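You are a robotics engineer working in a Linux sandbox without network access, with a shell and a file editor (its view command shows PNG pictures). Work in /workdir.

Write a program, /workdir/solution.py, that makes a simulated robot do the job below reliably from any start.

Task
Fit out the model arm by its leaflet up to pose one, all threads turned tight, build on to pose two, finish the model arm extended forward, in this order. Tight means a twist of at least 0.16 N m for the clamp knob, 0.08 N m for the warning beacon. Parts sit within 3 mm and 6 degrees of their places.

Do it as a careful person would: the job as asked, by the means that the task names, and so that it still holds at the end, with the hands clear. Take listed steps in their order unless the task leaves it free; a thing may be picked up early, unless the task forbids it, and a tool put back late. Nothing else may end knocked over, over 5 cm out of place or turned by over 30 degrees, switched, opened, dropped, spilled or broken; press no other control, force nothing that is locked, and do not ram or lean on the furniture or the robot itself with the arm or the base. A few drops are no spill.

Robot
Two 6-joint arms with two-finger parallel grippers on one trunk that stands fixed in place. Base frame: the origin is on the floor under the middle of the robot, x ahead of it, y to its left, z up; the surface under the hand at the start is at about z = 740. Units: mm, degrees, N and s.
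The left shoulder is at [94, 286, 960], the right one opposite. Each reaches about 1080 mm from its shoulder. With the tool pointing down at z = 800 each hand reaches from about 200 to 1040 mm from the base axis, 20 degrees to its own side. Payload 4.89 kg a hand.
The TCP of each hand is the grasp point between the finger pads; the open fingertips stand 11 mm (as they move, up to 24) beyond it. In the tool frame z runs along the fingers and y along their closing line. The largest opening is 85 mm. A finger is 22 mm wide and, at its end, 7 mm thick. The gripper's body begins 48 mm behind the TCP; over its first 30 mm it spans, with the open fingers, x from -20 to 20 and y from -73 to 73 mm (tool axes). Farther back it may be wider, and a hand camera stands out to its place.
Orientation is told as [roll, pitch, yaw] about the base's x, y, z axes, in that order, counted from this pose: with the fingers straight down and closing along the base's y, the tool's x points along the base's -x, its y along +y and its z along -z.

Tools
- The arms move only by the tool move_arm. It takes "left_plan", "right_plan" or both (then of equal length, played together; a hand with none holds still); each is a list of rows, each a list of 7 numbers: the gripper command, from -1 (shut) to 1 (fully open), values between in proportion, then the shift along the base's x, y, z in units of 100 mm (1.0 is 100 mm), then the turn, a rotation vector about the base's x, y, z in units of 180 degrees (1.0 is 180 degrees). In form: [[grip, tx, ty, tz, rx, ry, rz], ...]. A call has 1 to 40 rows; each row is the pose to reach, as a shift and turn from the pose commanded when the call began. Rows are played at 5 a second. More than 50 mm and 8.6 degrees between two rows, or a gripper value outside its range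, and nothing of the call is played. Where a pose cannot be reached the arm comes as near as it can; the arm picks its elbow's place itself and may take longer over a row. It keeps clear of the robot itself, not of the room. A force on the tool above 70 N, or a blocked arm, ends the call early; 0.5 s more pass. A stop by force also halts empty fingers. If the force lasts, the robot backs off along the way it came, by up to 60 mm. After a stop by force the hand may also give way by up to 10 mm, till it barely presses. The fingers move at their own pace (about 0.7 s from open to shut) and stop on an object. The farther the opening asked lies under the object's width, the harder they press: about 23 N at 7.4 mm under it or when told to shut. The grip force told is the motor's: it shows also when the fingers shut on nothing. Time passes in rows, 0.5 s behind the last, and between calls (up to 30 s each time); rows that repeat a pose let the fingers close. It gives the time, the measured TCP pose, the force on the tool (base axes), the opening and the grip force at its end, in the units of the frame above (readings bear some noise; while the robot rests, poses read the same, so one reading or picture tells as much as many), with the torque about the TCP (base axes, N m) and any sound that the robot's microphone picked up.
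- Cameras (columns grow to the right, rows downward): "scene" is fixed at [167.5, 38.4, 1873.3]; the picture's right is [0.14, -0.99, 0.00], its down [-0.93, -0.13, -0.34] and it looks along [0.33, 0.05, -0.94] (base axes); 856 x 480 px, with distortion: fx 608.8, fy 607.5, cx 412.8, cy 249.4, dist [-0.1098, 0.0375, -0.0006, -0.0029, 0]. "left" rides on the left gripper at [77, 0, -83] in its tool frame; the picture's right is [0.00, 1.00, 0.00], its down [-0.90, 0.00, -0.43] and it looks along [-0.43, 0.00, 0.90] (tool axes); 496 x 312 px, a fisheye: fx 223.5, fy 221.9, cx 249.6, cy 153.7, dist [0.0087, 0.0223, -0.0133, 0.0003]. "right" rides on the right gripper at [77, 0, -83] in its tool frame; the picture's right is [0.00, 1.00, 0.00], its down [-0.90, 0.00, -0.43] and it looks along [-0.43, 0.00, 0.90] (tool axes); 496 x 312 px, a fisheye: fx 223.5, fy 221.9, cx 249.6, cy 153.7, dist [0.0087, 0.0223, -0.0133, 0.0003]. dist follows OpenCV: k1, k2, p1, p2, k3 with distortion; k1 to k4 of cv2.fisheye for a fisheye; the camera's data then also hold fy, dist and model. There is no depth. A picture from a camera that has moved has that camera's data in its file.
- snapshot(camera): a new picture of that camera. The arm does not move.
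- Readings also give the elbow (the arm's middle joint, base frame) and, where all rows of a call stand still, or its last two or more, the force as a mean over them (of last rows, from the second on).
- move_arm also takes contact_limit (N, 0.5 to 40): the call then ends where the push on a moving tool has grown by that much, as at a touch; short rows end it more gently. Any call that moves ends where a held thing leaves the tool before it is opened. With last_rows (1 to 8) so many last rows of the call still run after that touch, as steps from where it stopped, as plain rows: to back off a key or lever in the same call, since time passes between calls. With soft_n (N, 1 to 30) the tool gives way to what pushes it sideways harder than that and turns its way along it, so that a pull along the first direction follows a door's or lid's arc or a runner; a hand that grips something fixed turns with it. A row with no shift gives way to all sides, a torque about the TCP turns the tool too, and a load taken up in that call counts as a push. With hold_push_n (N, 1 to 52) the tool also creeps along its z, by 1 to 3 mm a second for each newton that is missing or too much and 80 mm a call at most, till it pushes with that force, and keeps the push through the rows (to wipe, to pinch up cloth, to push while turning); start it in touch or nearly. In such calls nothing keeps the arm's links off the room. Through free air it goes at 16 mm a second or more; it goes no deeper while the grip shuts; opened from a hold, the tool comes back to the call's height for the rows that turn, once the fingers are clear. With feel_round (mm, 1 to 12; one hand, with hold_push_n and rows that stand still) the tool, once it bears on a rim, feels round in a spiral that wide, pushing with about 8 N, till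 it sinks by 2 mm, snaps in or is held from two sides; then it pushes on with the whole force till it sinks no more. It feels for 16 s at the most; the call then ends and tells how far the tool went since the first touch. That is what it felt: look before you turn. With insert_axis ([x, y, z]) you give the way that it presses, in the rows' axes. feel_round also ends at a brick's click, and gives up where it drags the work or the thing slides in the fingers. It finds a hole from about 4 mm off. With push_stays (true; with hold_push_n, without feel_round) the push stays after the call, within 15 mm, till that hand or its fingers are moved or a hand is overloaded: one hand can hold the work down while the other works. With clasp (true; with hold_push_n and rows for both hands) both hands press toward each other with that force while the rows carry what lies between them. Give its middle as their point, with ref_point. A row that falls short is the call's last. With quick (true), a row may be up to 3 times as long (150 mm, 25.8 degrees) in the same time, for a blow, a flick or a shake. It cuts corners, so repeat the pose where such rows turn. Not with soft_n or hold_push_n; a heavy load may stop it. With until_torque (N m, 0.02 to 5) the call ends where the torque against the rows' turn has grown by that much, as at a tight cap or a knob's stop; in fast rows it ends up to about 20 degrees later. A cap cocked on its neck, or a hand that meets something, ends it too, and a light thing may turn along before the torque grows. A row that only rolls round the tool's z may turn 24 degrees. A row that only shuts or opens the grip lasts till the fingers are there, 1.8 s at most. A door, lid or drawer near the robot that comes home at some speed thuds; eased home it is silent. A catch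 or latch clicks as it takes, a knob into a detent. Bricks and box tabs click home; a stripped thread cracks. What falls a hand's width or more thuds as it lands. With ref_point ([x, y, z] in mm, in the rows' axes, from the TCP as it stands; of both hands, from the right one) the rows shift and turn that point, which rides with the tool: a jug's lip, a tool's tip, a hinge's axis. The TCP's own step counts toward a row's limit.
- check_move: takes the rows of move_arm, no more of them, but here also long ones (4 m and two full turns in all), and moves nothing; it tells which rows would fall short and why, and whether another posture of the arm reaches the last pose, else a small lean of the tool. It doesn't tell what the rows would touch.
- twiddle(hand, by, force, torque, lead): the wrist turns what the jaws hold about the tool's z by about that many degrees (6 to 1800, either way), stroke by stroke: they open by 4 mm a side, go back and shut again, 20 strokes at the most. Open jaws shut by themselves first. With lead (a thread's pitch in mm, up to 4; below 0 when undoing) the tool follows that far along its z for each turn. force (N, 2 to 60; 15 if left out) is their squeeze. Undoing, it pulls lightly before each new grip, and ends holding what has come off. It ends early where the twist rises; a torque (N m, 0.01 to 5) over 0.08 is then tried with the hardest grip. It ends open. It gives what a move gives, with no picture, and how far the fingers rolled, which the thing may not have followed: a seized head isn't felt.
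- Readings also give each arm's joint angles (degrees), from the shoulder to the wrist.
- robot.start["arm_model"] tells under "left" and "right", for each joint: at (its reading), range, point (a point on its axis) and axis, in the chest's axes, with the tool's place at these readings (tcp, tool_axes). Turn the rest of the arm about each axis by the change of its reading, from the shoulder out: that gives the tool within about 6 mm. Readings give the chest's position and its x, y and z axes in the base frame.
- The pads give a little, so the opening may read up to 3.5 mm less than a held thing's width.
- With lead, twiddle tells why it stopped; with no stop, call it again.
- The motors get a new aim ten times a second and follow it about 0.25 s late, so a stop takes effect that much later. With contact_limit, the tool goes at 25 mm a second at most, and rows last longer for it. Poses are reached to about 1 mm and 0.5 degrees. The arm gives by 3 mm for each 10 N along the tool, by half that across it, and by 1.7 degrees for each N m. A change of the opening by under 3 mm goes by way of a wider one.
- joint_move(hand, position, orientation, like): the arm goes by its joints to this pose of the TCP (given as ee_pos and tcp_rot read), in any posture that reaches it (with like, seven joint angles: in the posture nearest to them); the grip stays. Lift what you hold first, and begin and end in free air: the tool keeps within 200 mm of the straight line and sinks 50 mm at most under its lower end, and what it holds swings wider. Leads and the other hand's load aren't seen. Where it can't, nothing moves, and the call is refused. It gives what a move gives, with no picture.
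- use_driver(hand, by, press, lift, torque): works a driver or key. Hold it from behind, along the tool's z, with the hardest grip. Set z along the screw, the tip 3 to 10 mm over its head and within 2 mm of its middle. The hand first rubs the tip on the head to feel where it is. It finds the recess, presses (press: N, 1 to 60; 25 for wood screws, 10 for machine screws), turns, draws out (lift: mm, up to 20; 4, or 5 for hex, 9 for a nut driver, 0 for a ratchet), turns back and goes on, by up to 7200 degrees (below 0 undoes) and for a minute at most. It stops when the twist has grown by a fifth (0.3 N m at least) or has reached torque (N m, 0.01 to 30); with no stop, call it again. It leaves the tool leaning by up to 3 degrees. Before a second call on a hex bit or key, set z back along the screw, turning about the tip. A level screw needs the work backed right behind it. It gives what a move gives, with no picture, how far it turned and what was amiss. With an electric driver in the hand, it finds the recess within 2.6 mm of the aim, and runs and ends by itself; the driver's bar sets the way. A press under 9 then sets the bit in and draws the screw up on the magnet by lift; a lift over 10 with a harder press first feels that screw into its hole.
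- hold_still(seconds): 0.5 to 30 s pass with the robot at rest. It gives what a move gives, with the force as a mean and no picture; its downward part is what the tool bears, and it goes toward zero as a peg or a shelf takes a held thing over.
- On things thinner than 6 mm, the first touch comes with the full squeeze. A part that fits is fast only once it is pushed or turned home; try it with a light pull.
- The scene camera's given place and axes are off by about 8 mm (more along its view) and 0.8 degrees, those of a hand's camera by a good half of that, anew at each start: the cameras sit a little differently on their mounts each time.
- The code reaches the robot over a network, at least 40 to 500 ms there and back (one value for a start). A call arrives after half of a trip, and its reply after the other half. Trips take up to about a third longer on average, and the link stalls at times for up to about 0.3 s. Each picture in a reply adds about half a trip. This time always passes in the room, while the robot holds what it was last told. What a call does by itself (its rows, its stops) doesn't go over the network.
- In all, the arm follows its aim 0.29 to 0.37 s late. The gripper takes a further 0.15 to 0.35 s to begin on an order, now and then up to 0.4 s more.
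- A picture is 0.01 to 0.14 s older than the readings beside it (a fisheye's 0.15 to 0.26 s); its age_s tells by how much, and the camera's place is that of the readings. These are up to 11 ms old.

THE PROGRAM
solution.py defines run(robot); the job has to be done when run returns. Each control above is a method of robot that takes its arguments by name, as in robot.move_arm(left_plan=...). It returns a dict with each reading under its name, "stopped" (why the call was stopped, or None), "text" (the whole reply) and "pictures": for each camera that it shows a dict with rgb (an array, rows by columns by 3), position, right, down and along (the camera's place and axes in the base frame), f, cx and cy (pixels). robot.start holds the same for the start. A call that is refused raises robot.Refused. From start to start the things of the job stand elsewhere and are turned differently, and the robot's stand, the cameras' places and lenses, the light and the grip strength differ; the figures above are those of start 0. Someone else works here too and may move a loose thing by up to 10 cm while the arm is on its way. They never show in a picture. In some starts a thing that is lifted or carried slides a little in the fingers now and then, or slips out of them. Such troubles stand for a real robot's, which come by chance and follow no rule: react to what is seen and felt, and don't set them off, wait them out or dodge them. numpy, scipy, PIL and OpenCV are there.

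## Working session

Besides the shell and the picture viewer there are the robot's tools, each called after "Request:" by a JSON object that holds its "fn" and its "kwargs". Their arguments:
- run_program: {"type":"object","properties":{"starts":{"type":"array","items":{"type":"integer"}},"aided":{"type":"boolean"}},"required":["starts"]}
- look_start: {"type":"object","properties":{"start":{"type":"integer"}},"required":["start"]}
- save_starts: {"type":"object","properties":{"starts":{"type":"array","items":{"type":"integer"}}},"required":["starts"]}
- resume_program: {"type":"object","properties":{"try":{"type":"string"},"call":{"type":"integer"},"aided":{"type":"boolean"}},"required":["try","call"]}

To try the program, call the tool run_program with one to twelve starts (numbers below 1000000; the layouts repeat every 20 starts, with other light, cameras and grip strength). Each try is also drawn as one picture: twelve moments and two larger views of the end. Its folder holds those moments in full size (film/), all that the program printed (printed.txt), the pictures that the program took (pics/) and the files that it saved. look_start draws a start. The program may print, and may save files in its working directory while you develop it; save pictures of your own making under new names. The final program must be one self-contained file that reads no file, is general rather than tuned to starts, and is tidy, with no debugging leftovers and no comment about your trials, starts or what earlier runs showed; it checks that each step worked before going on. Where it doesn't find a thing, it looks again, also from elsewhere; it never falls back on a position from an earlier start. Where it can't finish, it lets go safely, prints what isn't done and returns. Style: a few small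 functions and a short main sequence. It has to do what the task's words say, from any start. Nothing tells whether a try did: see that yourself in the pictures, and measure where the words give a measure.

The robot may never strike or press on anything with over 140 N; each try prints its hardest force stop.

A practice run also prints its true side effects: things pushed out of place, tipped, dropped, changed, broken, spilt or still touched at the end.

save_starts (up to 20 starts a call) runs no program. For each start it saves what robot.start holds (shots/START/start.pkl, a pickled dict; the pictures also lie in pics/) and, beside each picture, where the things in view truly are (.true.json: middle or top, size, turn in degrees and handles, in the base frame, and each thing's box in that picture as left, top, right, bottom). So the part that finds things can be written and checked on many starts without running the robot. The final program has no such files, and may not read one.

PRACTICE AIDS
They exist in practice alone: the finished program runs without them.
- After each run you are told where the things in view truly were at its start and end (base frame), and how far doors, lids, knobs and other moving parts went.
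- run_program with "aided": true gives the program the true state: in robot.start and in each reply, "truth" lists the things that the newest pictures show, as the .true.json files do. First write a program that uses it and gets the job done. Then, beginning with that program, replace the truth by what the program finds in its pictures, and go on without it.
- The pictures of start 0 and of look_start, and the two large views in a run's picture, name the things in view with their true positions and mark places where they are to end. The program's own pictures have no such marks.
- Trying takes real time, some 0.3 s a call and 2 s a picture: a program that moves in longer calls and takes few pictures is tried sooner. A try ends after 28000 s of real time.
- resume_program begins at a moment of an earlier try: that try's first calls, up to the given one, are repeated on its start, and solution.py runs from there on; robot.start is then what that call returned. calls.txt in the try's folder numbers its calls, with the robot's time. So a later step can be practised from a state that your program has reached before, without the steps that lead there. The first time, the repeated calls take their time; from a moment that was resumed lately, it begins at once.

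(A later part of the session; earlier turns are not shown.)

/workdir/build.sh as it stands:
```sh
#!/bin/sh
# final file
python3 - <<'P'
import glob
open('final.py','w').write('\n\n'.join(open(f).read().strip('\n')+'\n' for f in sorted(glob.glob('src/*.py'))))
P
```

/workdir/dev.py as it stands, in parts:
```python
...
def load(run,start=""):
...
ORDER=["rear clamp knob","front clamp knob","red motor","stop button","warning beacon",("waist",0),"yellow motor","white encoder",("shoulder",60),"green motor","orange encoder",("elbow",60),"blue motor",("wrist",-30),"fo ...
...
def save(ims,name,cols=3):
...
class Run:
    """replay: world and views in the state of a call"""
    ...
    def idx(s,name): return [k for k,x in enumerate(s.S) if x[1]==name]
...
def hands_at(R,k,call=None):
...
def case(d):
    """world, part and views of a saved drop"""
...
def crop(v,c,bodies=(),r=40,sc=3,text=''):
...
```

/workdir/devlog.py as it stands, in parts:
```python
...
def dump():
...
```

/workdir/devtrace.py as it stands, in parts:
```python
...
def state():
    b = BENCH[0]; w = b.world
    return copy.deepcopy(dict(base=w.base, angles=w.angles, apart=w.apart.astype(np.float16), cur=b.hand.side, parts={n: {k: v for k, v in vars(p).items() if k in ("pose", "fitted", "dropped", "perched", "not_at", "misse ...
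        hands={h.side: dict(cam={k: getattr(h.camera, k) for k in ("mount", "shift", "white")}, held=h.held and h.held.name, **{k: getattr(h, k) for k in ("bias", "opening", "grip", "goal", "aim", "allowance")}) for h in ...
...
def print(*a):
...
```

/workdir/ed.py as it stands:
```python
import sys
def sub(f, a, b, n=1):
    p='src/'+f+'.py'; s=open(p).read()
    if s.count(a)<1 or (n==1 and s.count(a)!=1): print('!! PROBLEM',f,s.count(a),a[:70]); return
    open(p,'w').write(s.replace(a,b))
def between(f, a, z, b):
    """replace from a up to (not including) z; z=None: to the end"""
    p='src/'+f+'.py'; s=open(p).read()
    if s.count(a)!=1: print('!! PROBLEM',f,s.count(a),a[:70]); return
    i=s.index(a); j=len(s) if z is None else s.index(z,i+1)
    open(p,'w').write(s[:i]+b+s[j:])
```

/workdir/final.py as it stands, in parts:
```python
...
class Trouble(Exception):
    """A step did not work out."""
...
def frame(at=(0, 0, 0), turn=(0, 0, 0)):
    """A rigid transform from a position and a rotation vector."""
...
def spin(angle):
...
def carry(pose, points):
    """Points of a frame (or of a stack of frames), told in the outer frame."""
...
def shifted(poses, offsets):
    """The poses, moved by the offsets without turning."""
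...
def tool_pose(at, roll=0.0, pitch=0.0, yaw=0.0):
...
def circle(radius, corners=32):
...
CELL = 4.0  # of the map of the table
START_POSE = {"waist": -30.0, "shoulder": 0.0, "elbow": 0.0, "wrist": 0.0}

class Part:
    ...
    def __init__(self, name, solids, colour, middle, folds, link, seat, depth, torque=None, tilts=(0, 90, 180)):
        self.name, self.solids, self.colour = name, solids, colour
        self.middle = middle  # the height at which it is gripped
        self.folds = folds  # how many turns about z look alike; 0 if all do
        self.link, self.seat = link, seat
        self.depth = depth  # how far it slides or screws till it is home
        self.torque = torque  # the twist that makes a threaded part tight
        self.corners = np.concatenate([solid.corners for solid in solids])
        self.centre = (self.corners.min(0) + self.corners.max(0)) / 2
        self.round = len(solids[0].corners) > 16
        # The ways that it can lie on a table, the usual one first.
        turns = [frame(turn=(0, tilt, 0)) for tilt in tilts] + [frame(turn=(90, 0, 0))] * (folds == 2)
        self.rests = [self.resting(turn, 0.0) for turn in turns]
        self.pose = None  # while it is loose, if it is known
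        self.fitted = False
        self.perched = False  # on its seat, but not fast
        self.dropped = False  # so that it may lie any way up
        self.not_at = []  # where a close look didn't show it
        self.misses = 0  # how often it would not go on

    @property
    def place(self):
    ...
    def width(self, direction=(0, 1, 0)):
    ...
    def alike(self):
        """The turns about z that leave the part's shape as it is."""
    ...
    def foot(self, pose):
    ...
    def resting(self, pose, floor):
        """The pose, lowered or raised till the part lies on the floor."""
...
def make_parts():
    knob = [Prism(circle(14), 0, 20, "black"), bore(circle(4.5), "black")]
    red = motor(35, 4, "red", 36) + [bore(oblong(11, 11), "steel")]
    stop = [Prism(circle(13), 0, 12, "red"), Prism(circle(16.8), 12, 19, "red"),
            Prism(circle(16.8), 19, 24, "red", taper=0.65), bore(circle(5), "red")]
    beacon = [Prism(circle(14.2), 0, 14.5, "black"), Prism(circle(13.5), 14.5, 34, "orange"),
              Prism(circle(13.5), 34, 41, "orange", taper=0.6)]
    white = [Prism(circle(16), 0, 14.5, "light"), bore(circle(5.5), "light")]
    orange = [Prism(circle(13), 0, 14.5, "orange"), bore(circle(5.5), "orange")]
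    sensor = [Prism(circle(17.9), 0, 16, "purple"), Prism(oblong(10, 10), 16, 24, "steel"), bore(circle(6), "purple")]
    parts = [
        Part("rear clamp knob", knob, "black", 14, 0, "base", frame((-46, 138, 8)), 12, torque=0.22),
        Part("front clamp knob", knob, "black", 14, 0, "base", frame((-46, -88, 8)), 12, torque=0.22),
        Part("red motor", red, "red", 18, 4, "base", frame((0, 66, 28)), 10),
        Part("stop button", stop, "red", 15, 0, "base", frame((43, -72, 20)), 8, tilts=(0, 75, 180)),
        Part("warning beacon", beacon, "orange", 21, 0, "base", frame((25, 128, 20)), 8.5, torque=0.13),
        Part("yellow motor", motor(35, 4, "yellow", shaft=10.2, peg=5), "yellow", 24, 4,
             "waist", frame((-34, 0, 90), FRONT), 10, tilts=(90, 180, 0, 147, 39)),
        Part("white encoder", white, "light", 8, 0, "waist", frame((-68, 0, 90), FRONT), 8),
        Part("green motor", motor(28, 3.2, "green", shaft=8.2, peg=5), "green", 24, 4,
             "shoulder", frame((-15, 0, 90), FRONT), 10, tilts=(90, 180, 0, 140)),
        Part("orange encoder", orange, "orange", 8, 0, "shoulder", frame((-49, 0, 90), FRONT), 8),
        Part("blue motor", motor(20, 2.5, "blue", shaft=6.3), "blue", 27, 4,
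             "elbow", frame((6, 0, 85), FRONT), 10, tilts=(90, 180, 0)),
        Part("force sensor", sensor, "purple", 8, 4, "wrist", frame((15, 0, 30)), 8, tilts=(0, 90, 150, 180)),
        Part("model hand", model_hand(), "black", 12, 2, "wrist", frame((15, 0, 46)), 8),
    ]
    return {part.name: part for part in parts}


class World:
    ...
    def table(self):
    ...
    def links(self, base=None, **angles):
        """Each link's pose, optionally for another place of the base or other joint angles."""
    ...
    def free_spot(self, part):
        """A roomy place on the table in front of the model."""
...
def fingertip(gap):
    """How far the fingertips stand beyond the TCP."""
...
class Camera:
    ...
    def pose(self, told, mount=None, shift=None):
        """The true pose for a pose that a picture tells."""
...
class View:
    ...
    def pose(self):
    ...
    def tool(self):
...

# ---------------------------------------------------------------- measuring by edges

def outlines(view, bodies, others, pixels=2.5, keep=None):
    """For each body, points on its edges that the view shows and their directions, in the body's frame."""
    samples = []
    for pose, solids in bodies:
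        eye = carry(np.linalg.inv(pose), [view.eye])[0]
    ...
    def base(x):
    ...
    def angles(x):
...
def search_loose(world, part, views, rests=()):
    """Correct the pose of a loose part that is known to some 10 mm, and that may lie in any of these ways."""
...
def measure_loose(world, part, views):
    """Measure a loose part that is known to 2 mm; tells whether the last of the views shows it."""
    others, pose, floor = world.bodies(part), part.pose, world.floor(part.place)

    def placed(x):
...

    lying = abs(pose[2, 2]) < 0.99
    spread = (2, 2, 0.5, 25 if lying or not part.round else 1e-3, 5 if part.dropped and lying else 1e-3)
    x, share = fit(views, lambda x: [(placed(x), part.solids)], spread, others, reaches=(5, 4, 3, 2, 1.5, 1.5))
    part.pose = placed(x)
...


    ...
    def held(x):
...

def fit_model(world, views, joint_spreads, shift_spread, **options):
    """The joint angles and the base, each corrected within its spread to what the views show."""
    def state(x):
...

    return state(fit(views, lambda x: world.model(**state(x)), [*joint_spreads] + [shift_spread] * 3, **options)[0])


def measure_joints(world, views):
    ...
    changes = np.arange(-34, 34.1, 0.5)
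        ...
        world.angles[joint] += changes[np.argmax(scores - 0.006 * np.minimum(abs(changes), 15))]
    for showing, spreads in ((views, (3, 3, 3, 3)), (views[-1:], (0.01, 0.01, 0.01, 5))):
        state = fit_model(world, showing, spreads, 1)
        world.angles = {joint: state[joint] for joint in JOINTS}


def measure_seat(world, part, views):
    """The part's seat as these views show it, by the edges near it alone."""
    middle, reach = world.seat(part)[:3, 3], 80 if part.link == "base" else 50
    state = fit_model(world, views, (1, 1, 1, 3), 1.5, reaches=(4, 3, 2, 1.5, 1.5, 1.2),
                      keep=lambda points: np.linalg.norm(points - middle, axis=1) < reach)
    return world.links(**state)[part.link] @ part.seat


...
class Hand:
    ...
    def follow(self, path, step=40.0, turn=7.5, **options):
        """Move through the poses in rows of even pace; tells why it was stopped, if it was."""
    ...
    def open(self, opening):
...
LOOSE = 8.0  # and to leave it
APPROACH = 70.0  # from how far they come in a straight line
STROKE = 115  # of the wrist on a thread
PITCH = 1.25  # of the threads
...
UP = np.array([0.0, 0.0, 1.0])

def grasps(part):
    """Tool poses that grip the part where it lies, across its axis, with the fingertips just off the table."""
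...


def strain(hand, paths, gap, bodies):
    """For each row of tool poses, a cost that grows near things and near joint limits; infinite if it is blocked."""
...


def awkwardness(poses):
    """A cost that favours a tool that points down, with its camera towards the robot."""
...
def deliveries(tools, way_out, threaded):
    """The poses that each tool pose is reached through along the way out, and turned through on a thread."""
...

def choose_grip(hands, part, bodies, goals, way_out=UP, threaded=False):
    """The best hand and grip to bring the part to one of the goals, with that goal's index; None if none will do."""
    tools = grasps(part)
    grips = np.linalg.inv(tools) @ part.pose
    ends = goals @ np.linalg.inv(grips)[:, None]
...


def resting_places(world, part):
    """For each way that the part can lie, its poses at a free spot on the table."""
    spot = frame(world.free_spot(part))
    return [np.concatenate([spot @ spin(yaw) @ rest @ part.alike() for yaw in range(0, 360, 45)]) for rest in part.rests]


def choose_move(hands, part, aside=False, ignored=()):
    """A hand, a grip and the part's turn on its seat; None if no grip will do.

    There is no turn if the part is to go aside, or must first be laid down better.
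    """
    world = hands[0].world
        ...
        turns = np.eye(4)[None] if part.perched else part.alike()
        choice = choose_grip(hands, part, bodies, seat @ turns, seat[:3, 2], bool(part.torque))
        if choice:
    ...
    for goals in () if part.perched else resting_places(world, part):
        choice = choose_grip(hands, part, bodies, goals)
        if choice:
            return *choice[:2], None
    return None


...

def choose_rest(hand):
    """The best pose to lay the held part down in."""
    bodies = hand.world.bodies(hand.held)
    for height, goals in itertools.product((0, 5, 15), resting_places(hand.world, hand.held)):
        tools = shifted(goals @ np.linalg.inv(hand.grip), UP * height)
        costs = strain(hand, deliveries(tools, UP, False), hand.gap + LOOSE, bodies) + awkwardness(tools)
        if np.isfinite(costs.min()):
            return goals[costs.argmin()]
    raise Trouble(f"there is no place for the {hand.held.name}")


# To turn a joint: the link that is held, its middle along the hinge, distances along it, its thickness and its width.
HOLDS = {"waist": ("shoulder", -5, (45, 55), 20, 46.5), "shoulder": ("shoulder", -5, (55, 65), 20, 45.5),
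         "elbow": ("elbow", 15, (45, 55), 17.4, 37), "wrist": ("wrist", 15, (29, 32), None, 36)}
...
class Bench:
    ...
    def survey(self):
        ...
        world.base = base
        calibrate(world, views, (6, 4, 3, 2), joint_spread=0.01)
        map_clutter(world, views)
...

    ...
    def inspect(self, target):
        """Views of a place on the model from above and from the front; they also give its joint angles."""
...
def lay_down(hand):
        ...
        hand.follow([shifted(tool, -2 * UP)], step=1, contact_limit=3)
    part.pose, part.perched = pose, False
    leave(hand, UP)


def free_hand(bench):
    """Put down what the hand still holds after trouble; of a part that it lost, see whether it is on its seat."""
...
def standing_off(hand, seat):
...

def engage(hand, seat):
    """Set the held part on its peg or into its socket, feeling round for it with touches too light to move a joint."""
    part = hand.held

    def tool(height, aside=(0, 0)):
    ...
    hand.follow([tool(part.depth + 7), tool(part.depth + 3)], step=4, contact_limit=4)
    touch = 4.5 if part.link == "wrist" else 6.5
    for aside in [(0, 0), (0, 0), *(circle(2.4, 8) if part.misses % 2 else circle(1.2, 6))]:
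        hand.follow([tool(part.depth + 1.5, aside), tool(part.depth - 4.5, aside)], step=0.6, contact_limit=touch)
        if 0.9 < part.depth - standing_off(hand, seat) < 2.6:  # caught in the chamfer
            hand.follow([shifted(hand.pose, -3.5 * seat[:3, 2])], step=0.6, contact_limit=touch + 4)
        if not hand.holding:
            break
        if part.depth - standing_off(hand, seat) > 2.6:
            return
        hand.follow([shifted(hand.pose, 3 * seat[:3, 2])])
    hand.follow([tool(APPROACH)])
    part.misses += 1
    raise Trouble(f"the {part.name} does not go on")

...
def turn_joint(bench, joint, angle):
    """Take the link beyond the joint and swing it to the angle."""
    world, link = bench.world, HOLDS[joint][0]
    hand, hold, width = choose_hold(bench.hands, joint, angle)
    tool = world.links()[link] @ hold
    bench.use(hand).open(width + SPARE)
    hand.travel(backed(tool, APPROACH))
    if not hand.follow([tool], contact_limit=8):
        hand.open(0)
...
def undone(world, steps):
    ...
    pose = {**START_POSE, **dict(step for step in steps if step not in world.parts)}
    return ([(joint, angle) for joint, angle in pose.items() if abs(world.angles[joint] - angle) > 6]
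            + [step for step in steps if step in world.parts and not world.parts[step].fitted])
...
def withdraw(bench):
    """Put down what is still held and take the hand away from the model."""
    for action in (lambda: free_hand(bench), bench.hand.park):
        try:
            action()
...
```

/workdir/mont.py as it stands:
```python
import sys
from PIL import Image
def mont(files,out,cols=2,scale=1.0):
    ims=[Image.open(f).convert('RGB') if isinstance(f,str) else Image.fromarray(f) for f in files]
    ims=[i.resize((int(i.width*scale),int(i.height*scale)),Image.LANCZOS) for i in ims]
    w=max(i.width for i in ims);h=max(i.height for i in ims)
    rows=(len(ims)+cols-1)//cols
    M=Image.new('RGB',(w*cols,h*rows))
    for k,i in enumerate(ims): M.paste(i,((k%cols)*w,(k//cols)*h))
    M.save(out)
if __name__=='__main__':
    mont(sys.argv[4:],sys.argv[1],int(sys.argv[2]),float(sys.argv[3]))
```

```bash
cd /workdir && cat > e.py <<'E'
from ed import *
sub('d_tfit','''def fit_model(world, views, joint_spreads, shift_spread, **options):
    """The joint angles and the base, each corrected within its spread to what the views show."""''','''def fit_model(world, views, spread, **options):
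    """The joint angles and the base's place, each corrected within its spread to what the views show."""''')
sub('d_tfit','[*joint_spreads] + [shift_spread] * 3, **options','spread, **options')
sub('d_tfit','''    for showing, spreads in ((views, (3, 3, 3, 3)), (views[-1:], (0.01, 0.01, 0.01, 5))):
        state = fit_model(world, showing, spreads, 1)
''','''    for showing, spread in ((views, (3, 3, 3, 3, 1, 1, 1)), (views[-1:], (HELD, HELD, HELD, 5, 1, 1, 1))):
        state = fit_model(world, showing, spread)
''')
sub('d_tfit','''    """The part's seat as these views show it, by the edges near it alone."""
''','''    """The part's seat as these views show it, by the edges near it alone.

    The wrist's seats show from above, which tells less of their height than the joint angles do.
    """
    spread = (1, HELD, HELD, HELD, 1.5, 1.5, HELD) if part.link == "wrist" else (1, 1, 1, 3, 1.5, 1.5, 1.5)
''')
sub('d_tfit','fit_model(world, views, (1, 1, 1, 3), 1.5, reaches','fit_model(world, views, spread, reaches')
sub('d_tfit','''measuring by edges

''','''measuring by edges

HELD = 0.001  # the spread of a number that a fit is not to change


''')
sub('d_tfit','25 if lying or not part.round else 1e-3, 5 if part.dropped and lying else 1e-3','25 if lying or not part.round else HELD, 5 if part.dropped and lying else HELD')
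sub('g_job','joint_spread=0.01','joint_spread=HELD')
sub('b_kit','frame((25, 128, 20)), 8.5, torque','frame((25, 128, 20)), 9.5, torque')
between('g_job','    touch = 4.5 if part.link','    hand.follow([tool(APPROACH)])\n    part.misses','''    touch = 4.5 if part.link == "wrist" else 6.5
    for aside in [(0, 0), (0, 0), *(circle(2.4, 8) if part.misses % 2 else circle(1.2, 6))]:
        hand.follow([tool(part.depth + 1.5, aside), tool(part.depth - 4.5, aside)], step=0.6, contact_limit=touch)
        if 0.9 < part.depth - standing_off(hand, seat) < 2.6:  # caught in the chamfer
            hand.follow([shifted(hand.pose, -3.5 * seat[:3, 2])], step=0.6, contact_limit=touch + 4)
        if not hand.holding:
            break
        if part.depth - standing_off(hand, seat) > (1.8 if part.torque else 2.6):
            return seat
        hand.follow([shifted(hand.pose, 3 * seat[:3, 2])])
        if part.link == "wrist":  # so far out, each touch lets the model sag a little
            seat = shifted(seat, -0.2 * UP)
''')
sub('g_job','''    """Set the held part on its peg or into its socket, feeling round for it with touches too light to move a joint."""
''','''    """Set the held part on its peg or into its socket, feeling round for it with light touches; gives the seat."""
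''')
sub('g_job','        engage(hand, seat)\n','        seat = engage(hand, seat)\n')
sub('g_job','''    for action in (lambda: free_hand(bench), bench.hand.park):
''','''    for action in (lambda: free_hand(bench), bench.hand.park) * 2:
''')
sub('g_job','''    world, link = bench.world, HOLDS[joint][0]
    hand, hold''','''    world, link = bench.world, HOLDS[joint][0]
    if abs(world.angles[joint] - angle) < 20:  # a small error may have been misjudged from afar
        bench.inspect(world.links()[link][:3, 3])
        if abs(world.angles[joint] - angle) < NEAR_ENOUGH:
            return
    hand, hold''')
sub('g_job','if abs(world.angles[joint] - angle) > 6]','if abs(world.angles[joint] - angle) >= NEAR_ENOUGH]')
sub('b_kit','START_POSE = {','NEAR_ENOUGH = 6.0  # for a joint; the pose card allows 10 degrees\nSTART_POSE = {')
E
python3 e.py; ./build.sh; for f in runs/01[0-9]_start*/out.txt; do grep -H -E "left the tool|slipped|SLID" $f | grep -v rehearsed | sed 's/  */ /g; s/runs.0//; s/.out.txt//; s/measure_held.*err/held/' | cut -c1-150; done | head -50
```

```text
12_start0:990.2 [665.7 -53.2 922. ] [-8.3 38.1 90. ] F [ 1.6 0.1 -1.5] T [-0.08 0.06 -0.09] gap 0.0 17.9 stops so far: 5, the hardest at 80 N stopped 
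16_start0: 78 128.2 call left move_arm [] rel [ 1.02 -0.61 5.65] F [1.3 0.7 0.5] T [ 0.01 -0.07 0.02] gap 27.4 stopped in row 6 (left hand): the held 
17_start0: 262 524 call l rel [0.1 0.9 5.2] F [1.1 0.3 1.1] gap 27.4 stopped in row 6 (left hand): the held thing left the tool
17_start0: 271 554 call l rel [0.9 1.1 1.7] F [ 0.2 -0.3 1.5] gap 28.5 stopped in row 7 (left hand): the held thing left the tool
17_start5: 207 416 call l rel [-0.5 -0.5 6.4] F [ 0.1 0. -0.4] gap 27.1 stopped in row 7 (left hand): the held thing left the tool
17_start5: 431 822 call l rel [-161.2 360.9 61.1] F [-0.4 0.1 0.2] gap 0.0 stopped in row 8 (left hand): the held thing left the tool
17_start5: 431 822 PRINT the left hand was held up: stopped in row 8 (left hand): the held thing left the tool; the commanded pose is now the measured
18_start0: 83 128 call l rel [0.3 0.5 7.4] F [-0.6 -0.3 0.3] gap 27.0 stopped in row 5 (left hand): the held thing left the tool
18_start0: 94 166 call l rel [-0. 0.6 4.2] F [1.7 0.4 0.2] gap 27.5 stopped in row 5 (left hand): the held thing left the tool
18_start0: 148 315 call l rel [-0.5 -0.6 5. ] F [ 0.7 0.6 -0.2] gap 27.2 stopped in row 7 (left hand): the held thing left the tool
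18_start0: 275 594 call l rel [ 1.1 -0.2 -0.2] F [ 2.5 -1.7 0.3] gap 26.9 stopped in row 7 (left hand): the held thing left the tool
18_start1: 730 1645 held [ 0.2 0.6 -0.4] y178 t17 SLID [ 0.2 -0.2 -0.5] 17
18_start11: 82 122 call l rel [ 0.5 -0.7 6.3] F [-0.6 -0.2 0.6] gap 27.3 stopped in row 6 (left hand): the held thing left the tool
18_start5: 153 364 call l rel [ 0. 0.3 -0.3] F [ 0.2 0.1 -0.3] gap 27.6 stopped in row 7 (left hand): the held thing left the tool
18_start7: 494 1056 call r rel [ -9.1 -64.9 136. ] F [ 0.3 0.3 -0.1] gap 0.0 stopped in row 1 (right hand): the held thing left the tool
18_start7: 494 1056 PRINT Trying again: the right hand was held up: stopped in row 1 (right hand): the held thing left the tool; the commanded pose is
18_start7: 588 1223 call r rel [53.2 51.9 19.1] F [-1.5 0.4 0.9] gap 0.0 stopped in row 1 (right hand): the held thing left the tool
18_start7: 588 1223 PRINT Trying again: the right hand was held up: stopped in row 1 (right hand): the held thing left the tool; the commanded pose is
19_start15: 227 495 call l rel [0.2 0.6 1.5] F [-0.2 0.7 0.2] gap 27.1 stopped in row 7 (left hand): the held thing left the tool
19_start16: 265 482 call l rel [-0.1 -0.5 6.1] F [-0.7 0.8 0.1] gap 27.2 stopped in row 5 (left hand): the held thing left the tool
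19_start16: 273 508 call l rel [-0.2 -0.1 4.1] F [ 0.1 -0.1 0.1] gap 27.3 stopped in row 6 (left hand): the held thing left the tool
19_start16: 282 539 call l rel [-0.3 -0.1 1.3] F [0.8 0.4 0.5] gap 27.1 stopped in row 7 (left hand): the held thing left the tool
19_start16: 513 954 held [ 0.8 -0.8 2.2] y-171 t0 SLID [0.9 0.8 2.5] 0
19_start16: 951 1725 held [ 2.6 -0.9 0.2] y-119 t90 SLID [ 2.2 -0.4 -1.8] -0
19_start17: 282 578 held [-0. 0.3 0.9] y70 t179 SLID [0.6 0.1 1.3] 179
19_start17: 327 678 held [-0.9 0.6 0.3] y164 t179 SLID [-0.6 0.6 1. ] 179
19_start17: 373 780 held [-0. 1.8 0.7] y15 t179 SLID [ 1.8 -0.9 0. ] 179
19_start17:1386 2760 held [-0.7 -0.9 2.2] y-92 t87 SLID [-0.1 -0.2 2.3] -3
19_start18: 923 1645 held [-1.6 0.8 1.8] y-90 t87 SLID [-0.2 0.4 2.8] -3
19_start19: 437 894 call l rel [0.5 0.1 1.6] F [-0.8 0.8 2.8] gap 26.8 stopped in row 5 (left hand): the held thing left the tool
19_start5: 152 290 call l rel [0.7 0.7 2.1] F [ 1.2 0.3 -0.5] gap 27.2 stopped in row 6 (left hand): the held thing left the tool
19_start5: 156 301 call l rel [ 1.4 -1.3 0.9] F [ 1.6 -1.8 0.1] gap 27.0 stopped in row 7 (left hand): the held thing left the tool
19_start5: 194 390 held [-0.4 -0.3 -0.1] y-168 t180 SLID [-0.1 -0.5 0.3] 180
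19_start5: 215 437 held [ 0.6 -1.9 -0.4] y72 t180 SLID [ 0.4 1.8 -0. ] 180
19_start5: 248 489 held [-1. -0.2 -0.2] y-165 t180 SLID [-0.6 -1. -0.5] 180
19_start5: 273 548 held [ 0.6 -1.2 -1. ] y75 t180 SLID [ 0.3 1.2 -0.7] 180
19_start5: 306 600 held [-1.1 -0.7 0.1] y-165 t180 SLID [-0.5 -1.3 0.3] 180
19_start5: 327 647 held [ 0.7 -1.2 -0.3] y75 t180 SLID [0.4 1.2 0. ] 180
19_start5: 360 699 held [ 0. -0.8 0.3] y-165 t180 SLID [-1.1 -0.4 0.5] 180
19_start5: 385 755 held [ 0.5 -0.7 -0.8] y75 t180 SLID [ 0.2 0.7 -0.4] 180
19_start5: 418 807 held [-0.6 -0.1 0.3] y-165 t180 SLID [-0.3 -0.6 0.5] 180
19_start5: 439 853 held [ 0.5 -1.4 0.1] y75 t180 SLID [0.2 1.4 0.5] 180
19_start5: 472 905 held [-0.6 -0.8 0.2] y-165 t180 SLID [-1. -1. 0.3] 180
19_start5: 497 964 held [ 0.4 -1.3 -1.5] y75 t180 SLID [-0.2 1.3 -1.5] 180
19_start5: 530 1016 held [-1. -0.4 -0.3] y-165 t180 SLID [-0.2 -1.1 -0.1] 180
19_start5: 551 1063 held [ 0.5 -1.7 -1.1] y75 t180 SLID [ 0.2 1.7 -0.9] 180
19_start5: 584 1117 held [-0.8 -0.7 -0.7] y-165 t180 SLID [-0.4 -1.1 -0.3] 180
19_start5: 609 1175 held [ 0.8 -1.5 -1.2] y75 t179 SLID [ 0.5 1.5 -0.9] 179
19_start5: 758 1444 call l rel [-48.8 330.1 50.6] F [-0.2 -0.9 0.1] gap 0.1 stopped in row 1 (left hand): the held thing left the tool
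19_start5: 758 1444 PRINT Trying again: the left hand was held up: stopped in row 1 (left hand): the held thing left the tool; the commanded pose is n
```

```bash
cd /workdir && cat > t.py <<'E'
from dev import *
import collections
D=pickle.load(open('drops19.pkl','rb'))
print(collections.Counter((d['name'].replace('rear ','').replace('front ',''),d['t']['tilt']//10*10) for d in D))
K=[d for d in D if 'knob' in d['name'] or 'encoder' in d['name']]
pickle.dump(K,open('discs.pkl','wb'))
ims=[]; cnt={}
for d in K:
    key=(d['name'][-9:],round(d['t']['tilt']/90)); cnt[key]=cnt.get(key,0)+1
    if cnt[key]>3: continue
    w,p,V=case(d)
    ims.append((key,np.concatenate([crop(v,d['t']['centre'],r=30,sc=3,text=f"{d['s']}/{d['n']} t{d['t']['tilt']}") for v in V],1)))
ims.sort(key=lambda x:x[0])
save([i for _,i in ims if i.shape==(180,360,3)],'a',4)
E
python3 t.py
```

```text
Counter({('white encoder', 90): 23, ('blue motor', 90): 12, ('clamp knob', 0): 10, ('warning beacon', 0): 8, ('clamp knob', 90): 8, ('green motor', 90): 7, ('stop button', 180): 7, ('red motor', 90): 6, ('yellow motor', 90): 6, ('model hand', 90): 6, ('force sensor', 90): 6, ('red motor', 0): 5, ('orange encoder', 0): 5, ('model hand', 0): 4, ('orange encoder', 90): 3, ('clamp knob', 180): 3, ('white encoder', 180): 3, ('warning beacon', 90): 2, ('force sensor', 0): 2, ('red motor', 180): 1, ('white encoder', 0): 1, ('orange encoder', 180): 1, ('model hand', 180): 1, ('stop button', 0): 1})
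```

View /workdir/v/a.png

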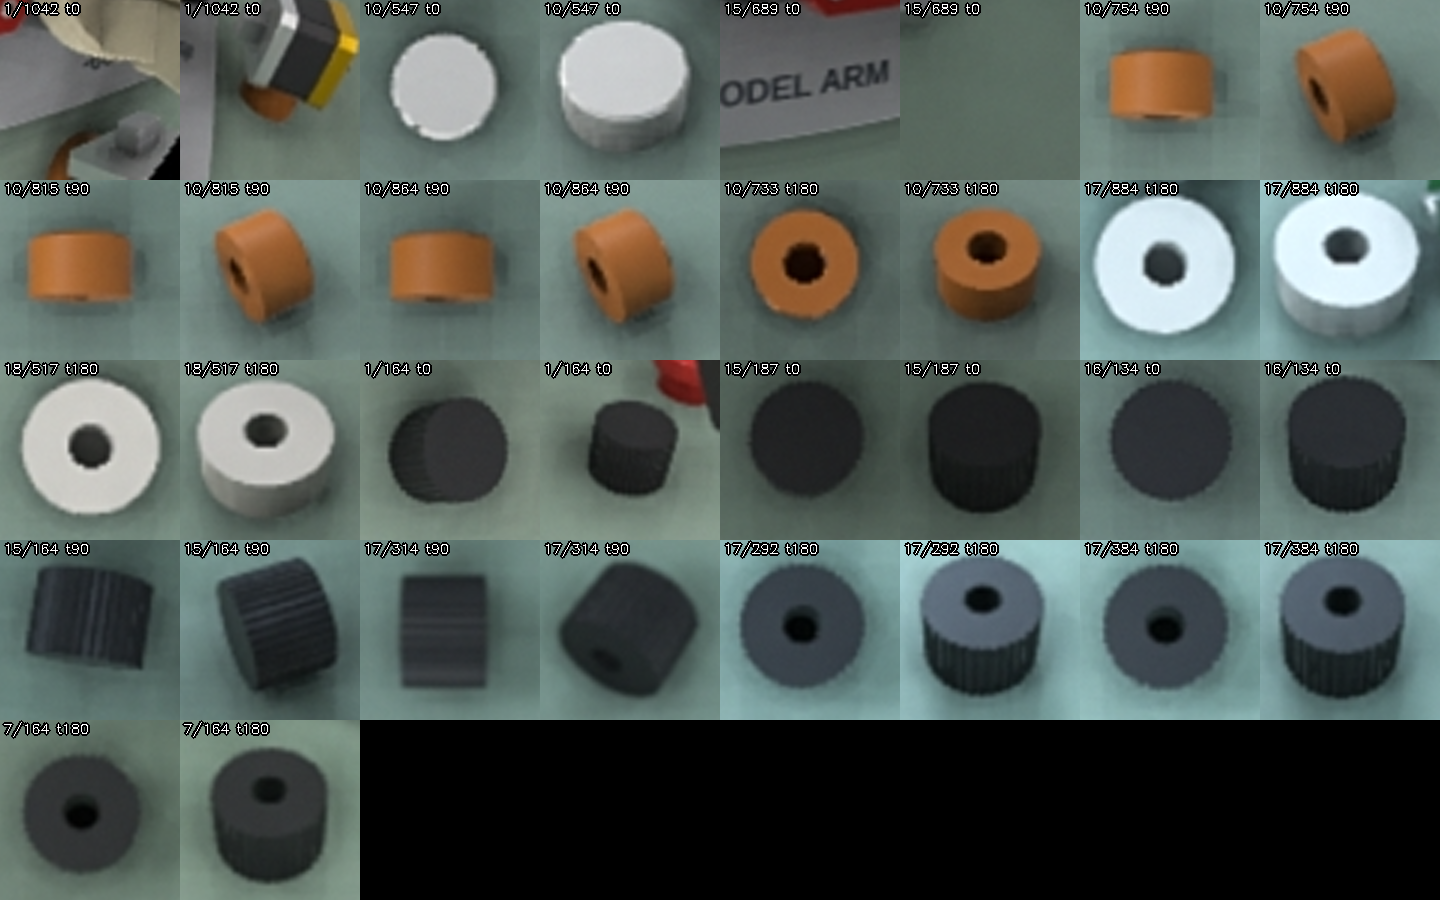

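```bash
cd /workdir && cat > t3.py <<'E'
from dev import *
import sys
R=Run(18,int(sys.argv[1]))
ks=R.idx('fit_part')
def tilt(P): return round(np.degrees(np.arccos(np.clip(P[2,2],-1,1))))
done=set(); t0=time.time()
for k in ks:
    w,H,h=hands_at(R,k)
    name=[s for s in ORDER if s in w.parts and not w.parts[s].fitted][0]
    if name in done or name=='front clamp knob': continue
    done.add(name); p=w.parts[name]
    if len(sys.argv)>2 and not any(a in name for a in sys.argv[2:]): continue
    spot=frame(w.free_spot(p))
    for rest in p.rests:
        out=[]
        for yaw in (0,45,90,135,180,225,270,315):
            if abs(rest[2,2])>.99 and yaw>45: continue
            p.pose=spot@spin(yaw)@rest; chain=[]
            for i in range(4):
                m=choose_move(H,p)
                if m is None: chain.append('X'); break
                if m[2] is not None: chain.append('S'); break
                hd=m[0]; hd.held,hd.grip=p,m[1]; hd.reading=dict(hd.reading,**{hd.side+'_finger_gap':p.width(m[1][1,:3])})
                try: p.pose=choose_rest(hd)
                except Trouble: chain.append('noplace'); break
                finally: hd.held=None
                chain.append(tilt(p.pose))
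            out.append('>'.join(map(str,chain)))
        print(name,tilt(rest),' | '.join(out),flush=True)
print(time.time()-t0)
E
(timeout 570 python3 t3.py 0 knob red stop beacon yellow > o0.txt & timeout 570 python3 t3.py 0 enc green blue sensor hand > o1.txt; wait); cat o0.txt o1.txt
```

```text
rear clamp knob 0 S | S
rear clamp knob 90 0>S | 0>S | 0>S | 90>90>90>90 | 90>90>90>90 | 90>90>90>90 | 0>S | 0>S
rear clamp knob 180 90>0>S | 90>0>S
red motor 0 S | S
red motor 90 S | S | S | 0>S | 90>90>90>90 | 90>90>90>90 | S | S
red motor 180 90>S | 90>S
stop button 0 S | S
stop button 75 S | S | S | S | S | S | S | S
stop button 180 180>180>180>180 | 180>180>180>180
warning beacon 0 S | S
warning beacon 90 0>S | 0>S | 0>S | 0>S | 90>90>90>90 | 0>S | 0>S | 0>S
warning beacon 180 90>0>S | 90>0>S
yellow motor 90 S | S | S | S | S | S | S | S
yellow motor 180 90>S | 90>S
yellow motor 0 S | S
yellow motor 147 90>S | 90>S | 90>S | 90>S | 90>S | 90>S | 90>S | 90>S
yellow motor 39 S | S | S | S | S | S | S | S
81.87081146240234
white encoder 0 S | S
white encoder 90 S | S | S | S | S | S | S | S
white encoder 180 90>S | 90>S
green motor 90 S | S | S | S | S | S | S | S
green motor 180 90>S | 90>S
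green motor 0 S | S
green motor 140 90>S | S | S | S | 90>S | S | 90>S | 90>S
orange encoder 0 S | S
orange encoder 90 S | S | S | S | S | S | S | S
orange encoder 180 90>S | 90>S
blue motor 90 S | S | S | S | S | S | S | S
blue motor 180 180>180>180>180 | 180>180>180>180
blue motor 0 S | S
force sensor 0 S | S
force sensor 90 90>90>90>90 | 90>90>90>90 | 90>90>90>90 | 90>90>90>90 | 90>90>90>90 | 90>90>90>90 | 90>90>90>90 | 90>90>90>90
force sensor 150 90>90>90>90 | 90>90>90>90 | 90>90>90>90 | 90>90>90>90 | 90>90>90>90 | 90>90>90>90 | 90>90>90>90 | 90>90>90>90
force sensor 180 90>90>90>90 | 90>90>90>90
model hand 0 S | S
model hand 90 90>90>90>90 | 90>90>90>90 | 90>90>90>90 | 90>90>90>90 | 90>90>90>90 | 90>90>90>90 | 90>90>90>90 | 90>90>90>90
model hand 180 S | 90>90>90>90
model hand 90 S | S | S | S | S | S | S | S
74.73144364356995
```

```bash
cd /workdir && cat > e.py <<'E'
from ed import *
between('f_plan','def grasps(part):','def strain(','''def closings(part, step):
    """The tool's yaw and the part's width for each level line across the part that the fingers can close along."""
    for turn in range(0, 360, step if part.round else 90):
        closing = spin(turn)[:3, 1]
        x, y, z = part.pose[:3, :3] @ closing
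        if abs(z) < 0.13:
            yield np.degrees(np.arctan2(-x, y)), part.width(closing)


def grasps(part):
    """Tool poses that grip the part deeply where it lies, with the fingertips just off the table."""
    middle = carry(part.pose, [(0, 0, part.middle)])[0]
    height = max(middle[2] - 9, part.foot(part.pose) + 2.5)
    poses = []
    for (yaw, width), lean in itertools.product(closings(part, 15), range(-55, 56, 5)):
        aside = np.clip(lean / 4, -9, 9)
        tip = (*middle[:2], height + (11 - abs(aside)) * abs(np.sin(np.radians(lean))))
        poses.append(tool_pose(tip, 0, lean, yaw) @ frame((aside, 0, -fingertip(width))))
    return np.array(poses).reshape(-1, 4, 4)


def pinches(part):
    """Tool poses that grip the part with the very tips, which can tip it over without touching the table."""
    points = carry(part.pose, [(0, 0, part.middle), (0, 0, (part.middle + part.centre[2]) / 2)])
    return np.array([tool_pose(point, 0, lean, yaw) @ frame((aside, 0, 4 - fingertip(width)))
                     for yaw, width in closings(part, 45) for point in points
                     for lean in (-55, -45, -35, 35, 45, 55) for aside in (-6, -3, 0, 3, 6)]).reshape(-1, 4, 4)


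''')
sub('f_plan','''def choose_grip(hands, part, bodies, goals, way_out=UP, threaded=False):
    """The best hand and grip to bring the part to one of the goals, with that goal's index; None if none will do."""
    tools = grasps(part)
''','''def choose_grip(hands, part, tools, bodies, goals, way_out=UP, threaded=False):
    """The best hand and grip to bring the part to one of the goals, with that goal's index; None if none will do."""
''')
between('f_plan','def resting_places(','def choose_move(','''def resting_places(world, part):
    """Sets of poses for the part at a free spot on the table, the best first.

    Best is the usual way up; else it is easier to take again if its top doesn't point at the robot.
    """
    spot, turns = frame(world.free_spot(part)), [spin(yaw) for yaw in range(0, 360, 45)]
    usual, *others = [np.concatenate([spot @ turn @ rest @ part.alike() for turn in turns]) for rest in part.rests]
    return [usual] + [goals[goals[:, 0, 2] > -0.1] for goals in others] + others


''')
sub('f_plan','choose_grip(hands, part, bodies, seat @ turns','choose_grip(hands, part, grasps(part), bodies, seat @ turns')
sub('f_plan','''        choice = choose_grip(hands, part, bodies, goals)
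        if choice:
            return *choice[:2], None
''','''        for grips, height in ((grasps, 0), (pinches, 0), (pinches, DROP)):
            choice = choose_grip(hands, part, grips(part), bodies, shifted(goals, UP * height))
            if choice:
                return *choice[:2], None
''')
between('f_plan','def choose_rest(','# To turn a joint','''def choose_rest(hand):
    """The best pose to let go of the held part in."""
    bodies, places = hand.world.bodies(hand.held), resting_places(hand.world, hand.held)
    for goals, height in [*itertools.product(places, (0, DROP)), *itertools.product(places, [15])]:
        tools = shifted(goals @ np.linalg.inv(hand.grip), UP * height)
        costs = strain(hand, deliveries(tools, UP, False), hand.gap + LOOSE, bodies) + awkwardness(tools)
        if np.isfinite(costs.min()):
            return shifted(goals[costs.argmin()], UP * height)
    raise Trouble(f"there is no place for the {hand.held.name}")


''')
sub('f_plan','STROKE = 115','DROP = 4.0  # from how high a part is let go if the fingers cannot come lower\nSTROKE = 115')
sub('g_job','    part.pose, part.perched = pose, False\n','    part.pose, part.perched = part.resting(pose, hand.world.table), False\n')
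E
python3 e.py; ./build.sh; sed -i 's/try: p.pose=choose_rest(hd)/try: g=choose_rest(hd); p.pose=p.resting(g,w.table); up=(g-p.pose)[2,3]/; s/chain.append(tilt(p.pose))/chain.append(str(tilt(p.pose))+"^"*int(up>1))/; s/for i in range(4)/for i in range(3)/' t3.py
(timeout 570 python3 t3.py 0 knob red stop beacon yellow > o0.txt & timeout 570 python3 t3.py 0 enc green blue sensor hand > o1.txt; wait); cat o0.txt o1.txt
```

```text
rear clamp knob 0 S | S
rear clamp knob 90 0>S | 0>S | 0>S | 90>0>S | 90>0>S | 90>0>S | 0>S | 0>S
rear clamp knob 180 90>0>S | 90>0>S
red motor 0 S | S
red motor 90 S | S | S | 0>S | 90>S | 90>S | S | S
red motor 180 90>S | 90>S
stop button 0 S | S
stop button 75 S | S | S | S | S | S | S | S
stop button 180 75>S | 75>S
warning beacon 0 S | S
warning beacon 90 0>S | 0>S | 0>S | 0>S | 90>0>S | 0>S | 0>S | 0>S
warning beacon 180 90>0>S | 90>0>S
yellow motor 90 S | S | S | S | S | S | S | S
yellow motor 180 90>S | 90>S
yellow motor 0 S | S
yellow motor 147 90>S | 90>S | 90>S | 90>S | 90>S | 90>S | 90>S | 90>S
yellow motor 39 S | S | S | S | S | S | S | S
60.25797915458679
white encoder 0 S | S
white encoder 90 S | S | S | S | S | S | S | S
white encoder 180 90>S | 90>S
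green motor 90 S | S | S | S | S | S | S | S
green motor 180 90>S | 90>S
green motor 0 S | S
green motor 140 90>S | S | S | S | 90>S | S | 90>S | 90>S
orange encoder 0 S | S
orange encoder 90 S | S | S | S | S | S | S | S
orange encoder 180 90>S | 90>S
blue motor 90 S | S | S | S | S | S | S | S
blue motor 180 90>S | 90>S
blue motor 0 S | S
force sensor 0 S | S
force sensor 90 90>90>90 | 0>S | 0>S | 0>S | 0>S | 0>S | 90>90>90 | 90>90>90
force sensor 150 90>90>90 | 90>90>90 | 90>90>90 | 90>90>90 | 90>90>90 | 90>90>90 | 90>90>90 | 90>90>90
force sensor 180 90>90>90 | 90>90>90
model hand 0 S | S
model hand 90 90>90>90 | 0>S | 0>S | 0>S | 90>0>S | 0^>S | 0>S | 0>S
model hand 180 S | 90>0>S
model hand 90 S | S | S | S | S | S | S | S
66.50796008110046
```

```bash
cd /workdir && cat > e.py <<'E'
from ed import *
between('f_plan','def resting_places(','def choose_move(','''def resting_places(world, part):
    """Sets of poses for the part at a free spot on the table, the best first.

    Best is the usual way up. Any other way it is to point elsewhere each time, till a grip can right it.
    """
    def poses(rest, yaws):
        return np.concatenate([spot @ spin(yaw) @ rest @ part.alike() for yaw in yaws])

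    spot, (usual, *others), any_way = frame(world.free_spot(part)), part.rests, range(0, 360, 45)
    return ([poses(usual, any_way)] + [poses(rest, [90 + 135 * part.moves]) for rest in others[:1]]
            + [poses(rest, any_way) for rest in others])


''')
sub('b_kit','''        self.misses = 0  # how often it would not go on
''','''        self.misses = 0  # how often it would not go on
        self.moves = 0  # how often it was laid down
''')
sub('g_job','''hand.world.table), False
''','''hand.world.table), False
    part.moves += 1
''')
E
python3 e.py; ./build.sh; sed -i 's/p.pose=spot@spin(yaw)@rest; chain=\[\]/p.pose=spot@spin(yaw)@rest; chain=[]; p.moves=0/; s/finally: hd.held=None/finally: hd.held=None; p.moves+=1/; s/for i in range(3)/for i in range(5)/' t3.py; sed -i 's/"not_at", "misses")/"not_at", "misses", "moves")/' devtrace.py
(timeout 570 python3 t3.py 0 knob red stop beacon sensor hand blue > o0.txt & timeout 570 python3 t3.py 12 knob red stop beacon sensor hand blue > o1.txt; wait); cat o0.txt o1.txt | grep -v " 0 S | S$"
```

```text
rear clamp knob 90 0>S | 0>S | 0>S | 90>0>S | 90>0>S | 90>0>S | 0>S | 0>S
rear clamp knob 180 90>0>S | 90>0>S
red motor 90 S | S | S | 0>S | 90>S | 90>S | S | S
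red motor 180 90>S | 90>S
stop button 75 S | S | S | S | S | S | S | S
stop button 180 75>S | 75>S
warning beacon 90 0>S | 0>S | 0>S | 0>S | 90>0>S | 0>S | 0>S | 0>S
warning beacon 180 90>0>S | 90>0>S
blue motor 90 S | S | S | S | S | S | S | S
blue motor 180 90>S | 90>S
force sensor 90 90>0>S | 0>S | 0>S | 0>S | 0>S | 0>S | 90>0>S | 90>0>S
force sensor 150 90>0>S | 90>0>S | 90>0>S | 90>0>S | 90>0>S | 90>0>S | 90>0>S | 90>90>0>S
force sensor 180 90>0>S | 90>0>S
model hand 90 90>0>S | 0>S | 0>S | 0>S | 90>0>S | 0^>S | 0>S | 0>S
model hand 180 S | 90>0>S
model hand 90 S | S | S | S | S | S | S | S
100.61293077468872
rear clamp knob 90 0>S | 0>S | 0>S | 90>0>S | 90>0>S | 90>0>S | 0>S | 90>0>S
rear clamp knob 180 90>0>S | 90>0>S
red motor 90 S | S | S | 90>S | 90>S | 90>S | S | S
red motor 180 90>S | 90>S
stop button 75 S | S | S | S | S | S | S | S
stop button 180 75>S | 75>S
warning beacon 90 0>S | 0>S | 0>S | 0>S | 90>0>S | 0>S | 0>S | 0>S
warning beacon 180 90>0>S | 90>0>S
blue motor 90 S | S | S | S | S | S | S | S
blue motor 180 90>S | 90>S
force sensor 90 90>0>S | 0>S | 0>S | 0>S | 90>0>S | 0^>S | 0>S | 90>0>S
force sensor 150 90>0>S | 90>0>S | 90>0>S | 90>0>S | 90>0>S | 90>0>S | 90>0>S | 90>0>S
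force sensor 180 90>0>S | 90>0>S
model hand 90 90>0>S | 0>S | 0>S | 0^>S | 90>0>S | 0>S | 0>S | 0>S
model hand 180 S | 90>0>S
model hand 90 S | S | S | S | S | S | S | S
102.9390013217926
```

```bash
cd /workdir && cat > t4.py <<'E'
from dev import *
import sys
D=pickle.load(open('drops19.pkl','rb'))[int(sys.argv[1])::2]
def tilt(P): return round(np.degrees(np.arccos(np.clip(P[2,2],-1,1))))
n=0
for d in D:
    w,p,V=case(d); t=d['t']; e0=np.linalg.norm((p.place-t['centre'])[:2]); p.dropped=True
    search_loose(w,p,V,p.rests); ok=measure_loose(w,p,V); e=p.place-t['centre']; tl=tilt(p.pose)
    sym='knob' in p.name or 'enc' in p.name
    good=ok and np.linalg.norm(e)<2.5 and min(abs(tl-t['tilt']),abs(180-tl-t['tilt']) if sym else 99)<8
    if not good: print(d['s'],d['n'],p.name,'start %.0f'%e0,ok,e.round(0),'tilt',tl,'true',t['tilt'],t['centre'],'base',w.base[:2,3].round(),flush=True)
    n+=good
print(n,'of',len(D))
E
(timeout 570 python3 t4.py 0 > o0.txt & timeout 570 python3 t4.py 1 > o1.txt; wait); cat o0.txt o1.txt | sort -n
```

```text
1 1042 orange encoder start 212 False [121. 159.  14.] tilt 91 true 0 [678.0, 48.0, 747.0] base [769.  80.]
1 164 front clamp knob start 97 False [-0. 86.  4.] tilt 90 true 0 [533.0, 204.0, 750.0] base [769.  80.]
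1 515 yellow motor start 2 True [  9.  -2. -12.] tilt 98 true 90 [675.0, 49.0, 772.0] base [769.  80.]
3 164 front clamp knob start 157 False [140.  12. -15.] tilt 87 true 0 [517.0, 44.0, 778.0] base [668.  80.]
3 224 front clamp knob start 6 False [-2. -0.  0.] tilt 0 true 0 [624.0, 218.0, 758.0] base [668.  80.]
5 1439 force sensor start 3 True [-8. -2. -0.] tilt 90 true 90 [521.0, 36.0, 758.0] base [669.  79.]
7 428 red motor start 77 False [47. 25.  1.] tilt 180 true 90 [551.0, 66.0, 757.0] base [819. -69.]
7 510 red motor start 202 False [ 126. -136.  695.] tilt 180 true 90 [192.0, -47.0, 63.0] base [819. -69.]
15 689 orange encoder start 726 False [581. 421. 755.] tilt 94 true 0 [221.0, -264.0, 7.0] base [771.  30.]
16 355 red motor start 62 False [ 8. 42.  0.] tilt 90 true 0 [467.0, 106.0, 758.0] base [721. 130.]
17 203 front clamp knob start 761 False [ 283. -699.    0.] tilt 91 true 90 [269.0, 97.0, 754.0] base [669.  31.]
19 1071 blue motor start 3 True [ 1. -1. -3.] tilt 91 true 90 [551.0, -118.0, 753.0] base [670.  30.]
19 1114 blue motor start 2 True [-0. -2. -2.] tilt 92 true 90 [552.0, -119.0, 753.0] base [670.  30.]
19 1243 blue motor start 1 True [ 0. -2. -3.] tilt 91 true 90 [552.0, -123.0, 753.0] base [670.  30.]
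19 1329 blue motor start 3 True [-0. -2. -2.] tilt 91 true 90 [552.0, -125.0, 753.0] base [670.  30.]
57 of 65
59 of 66
```

```bash
cd /workdir && cat > t.py <<'E'
from dev import *
D=pickle.load(open('drops19.pkl','rb'))
ims=[]
for key in((19,1071),(1,515),(5,1439),(1,164),(3,164),(7,428),(16,355),(17,203)):
    d=[d for d in D if (d['s'],d['n'])==key][0]
    w,p,V=case(d)
    ims.append(crop(V[1],p.place,[(p.pose,p.solids)],r=75,sc=3,text=f"{key} {p.name}"))
save(ims,'a',4)
E
python3 t.py
```

```text
(no output)
```

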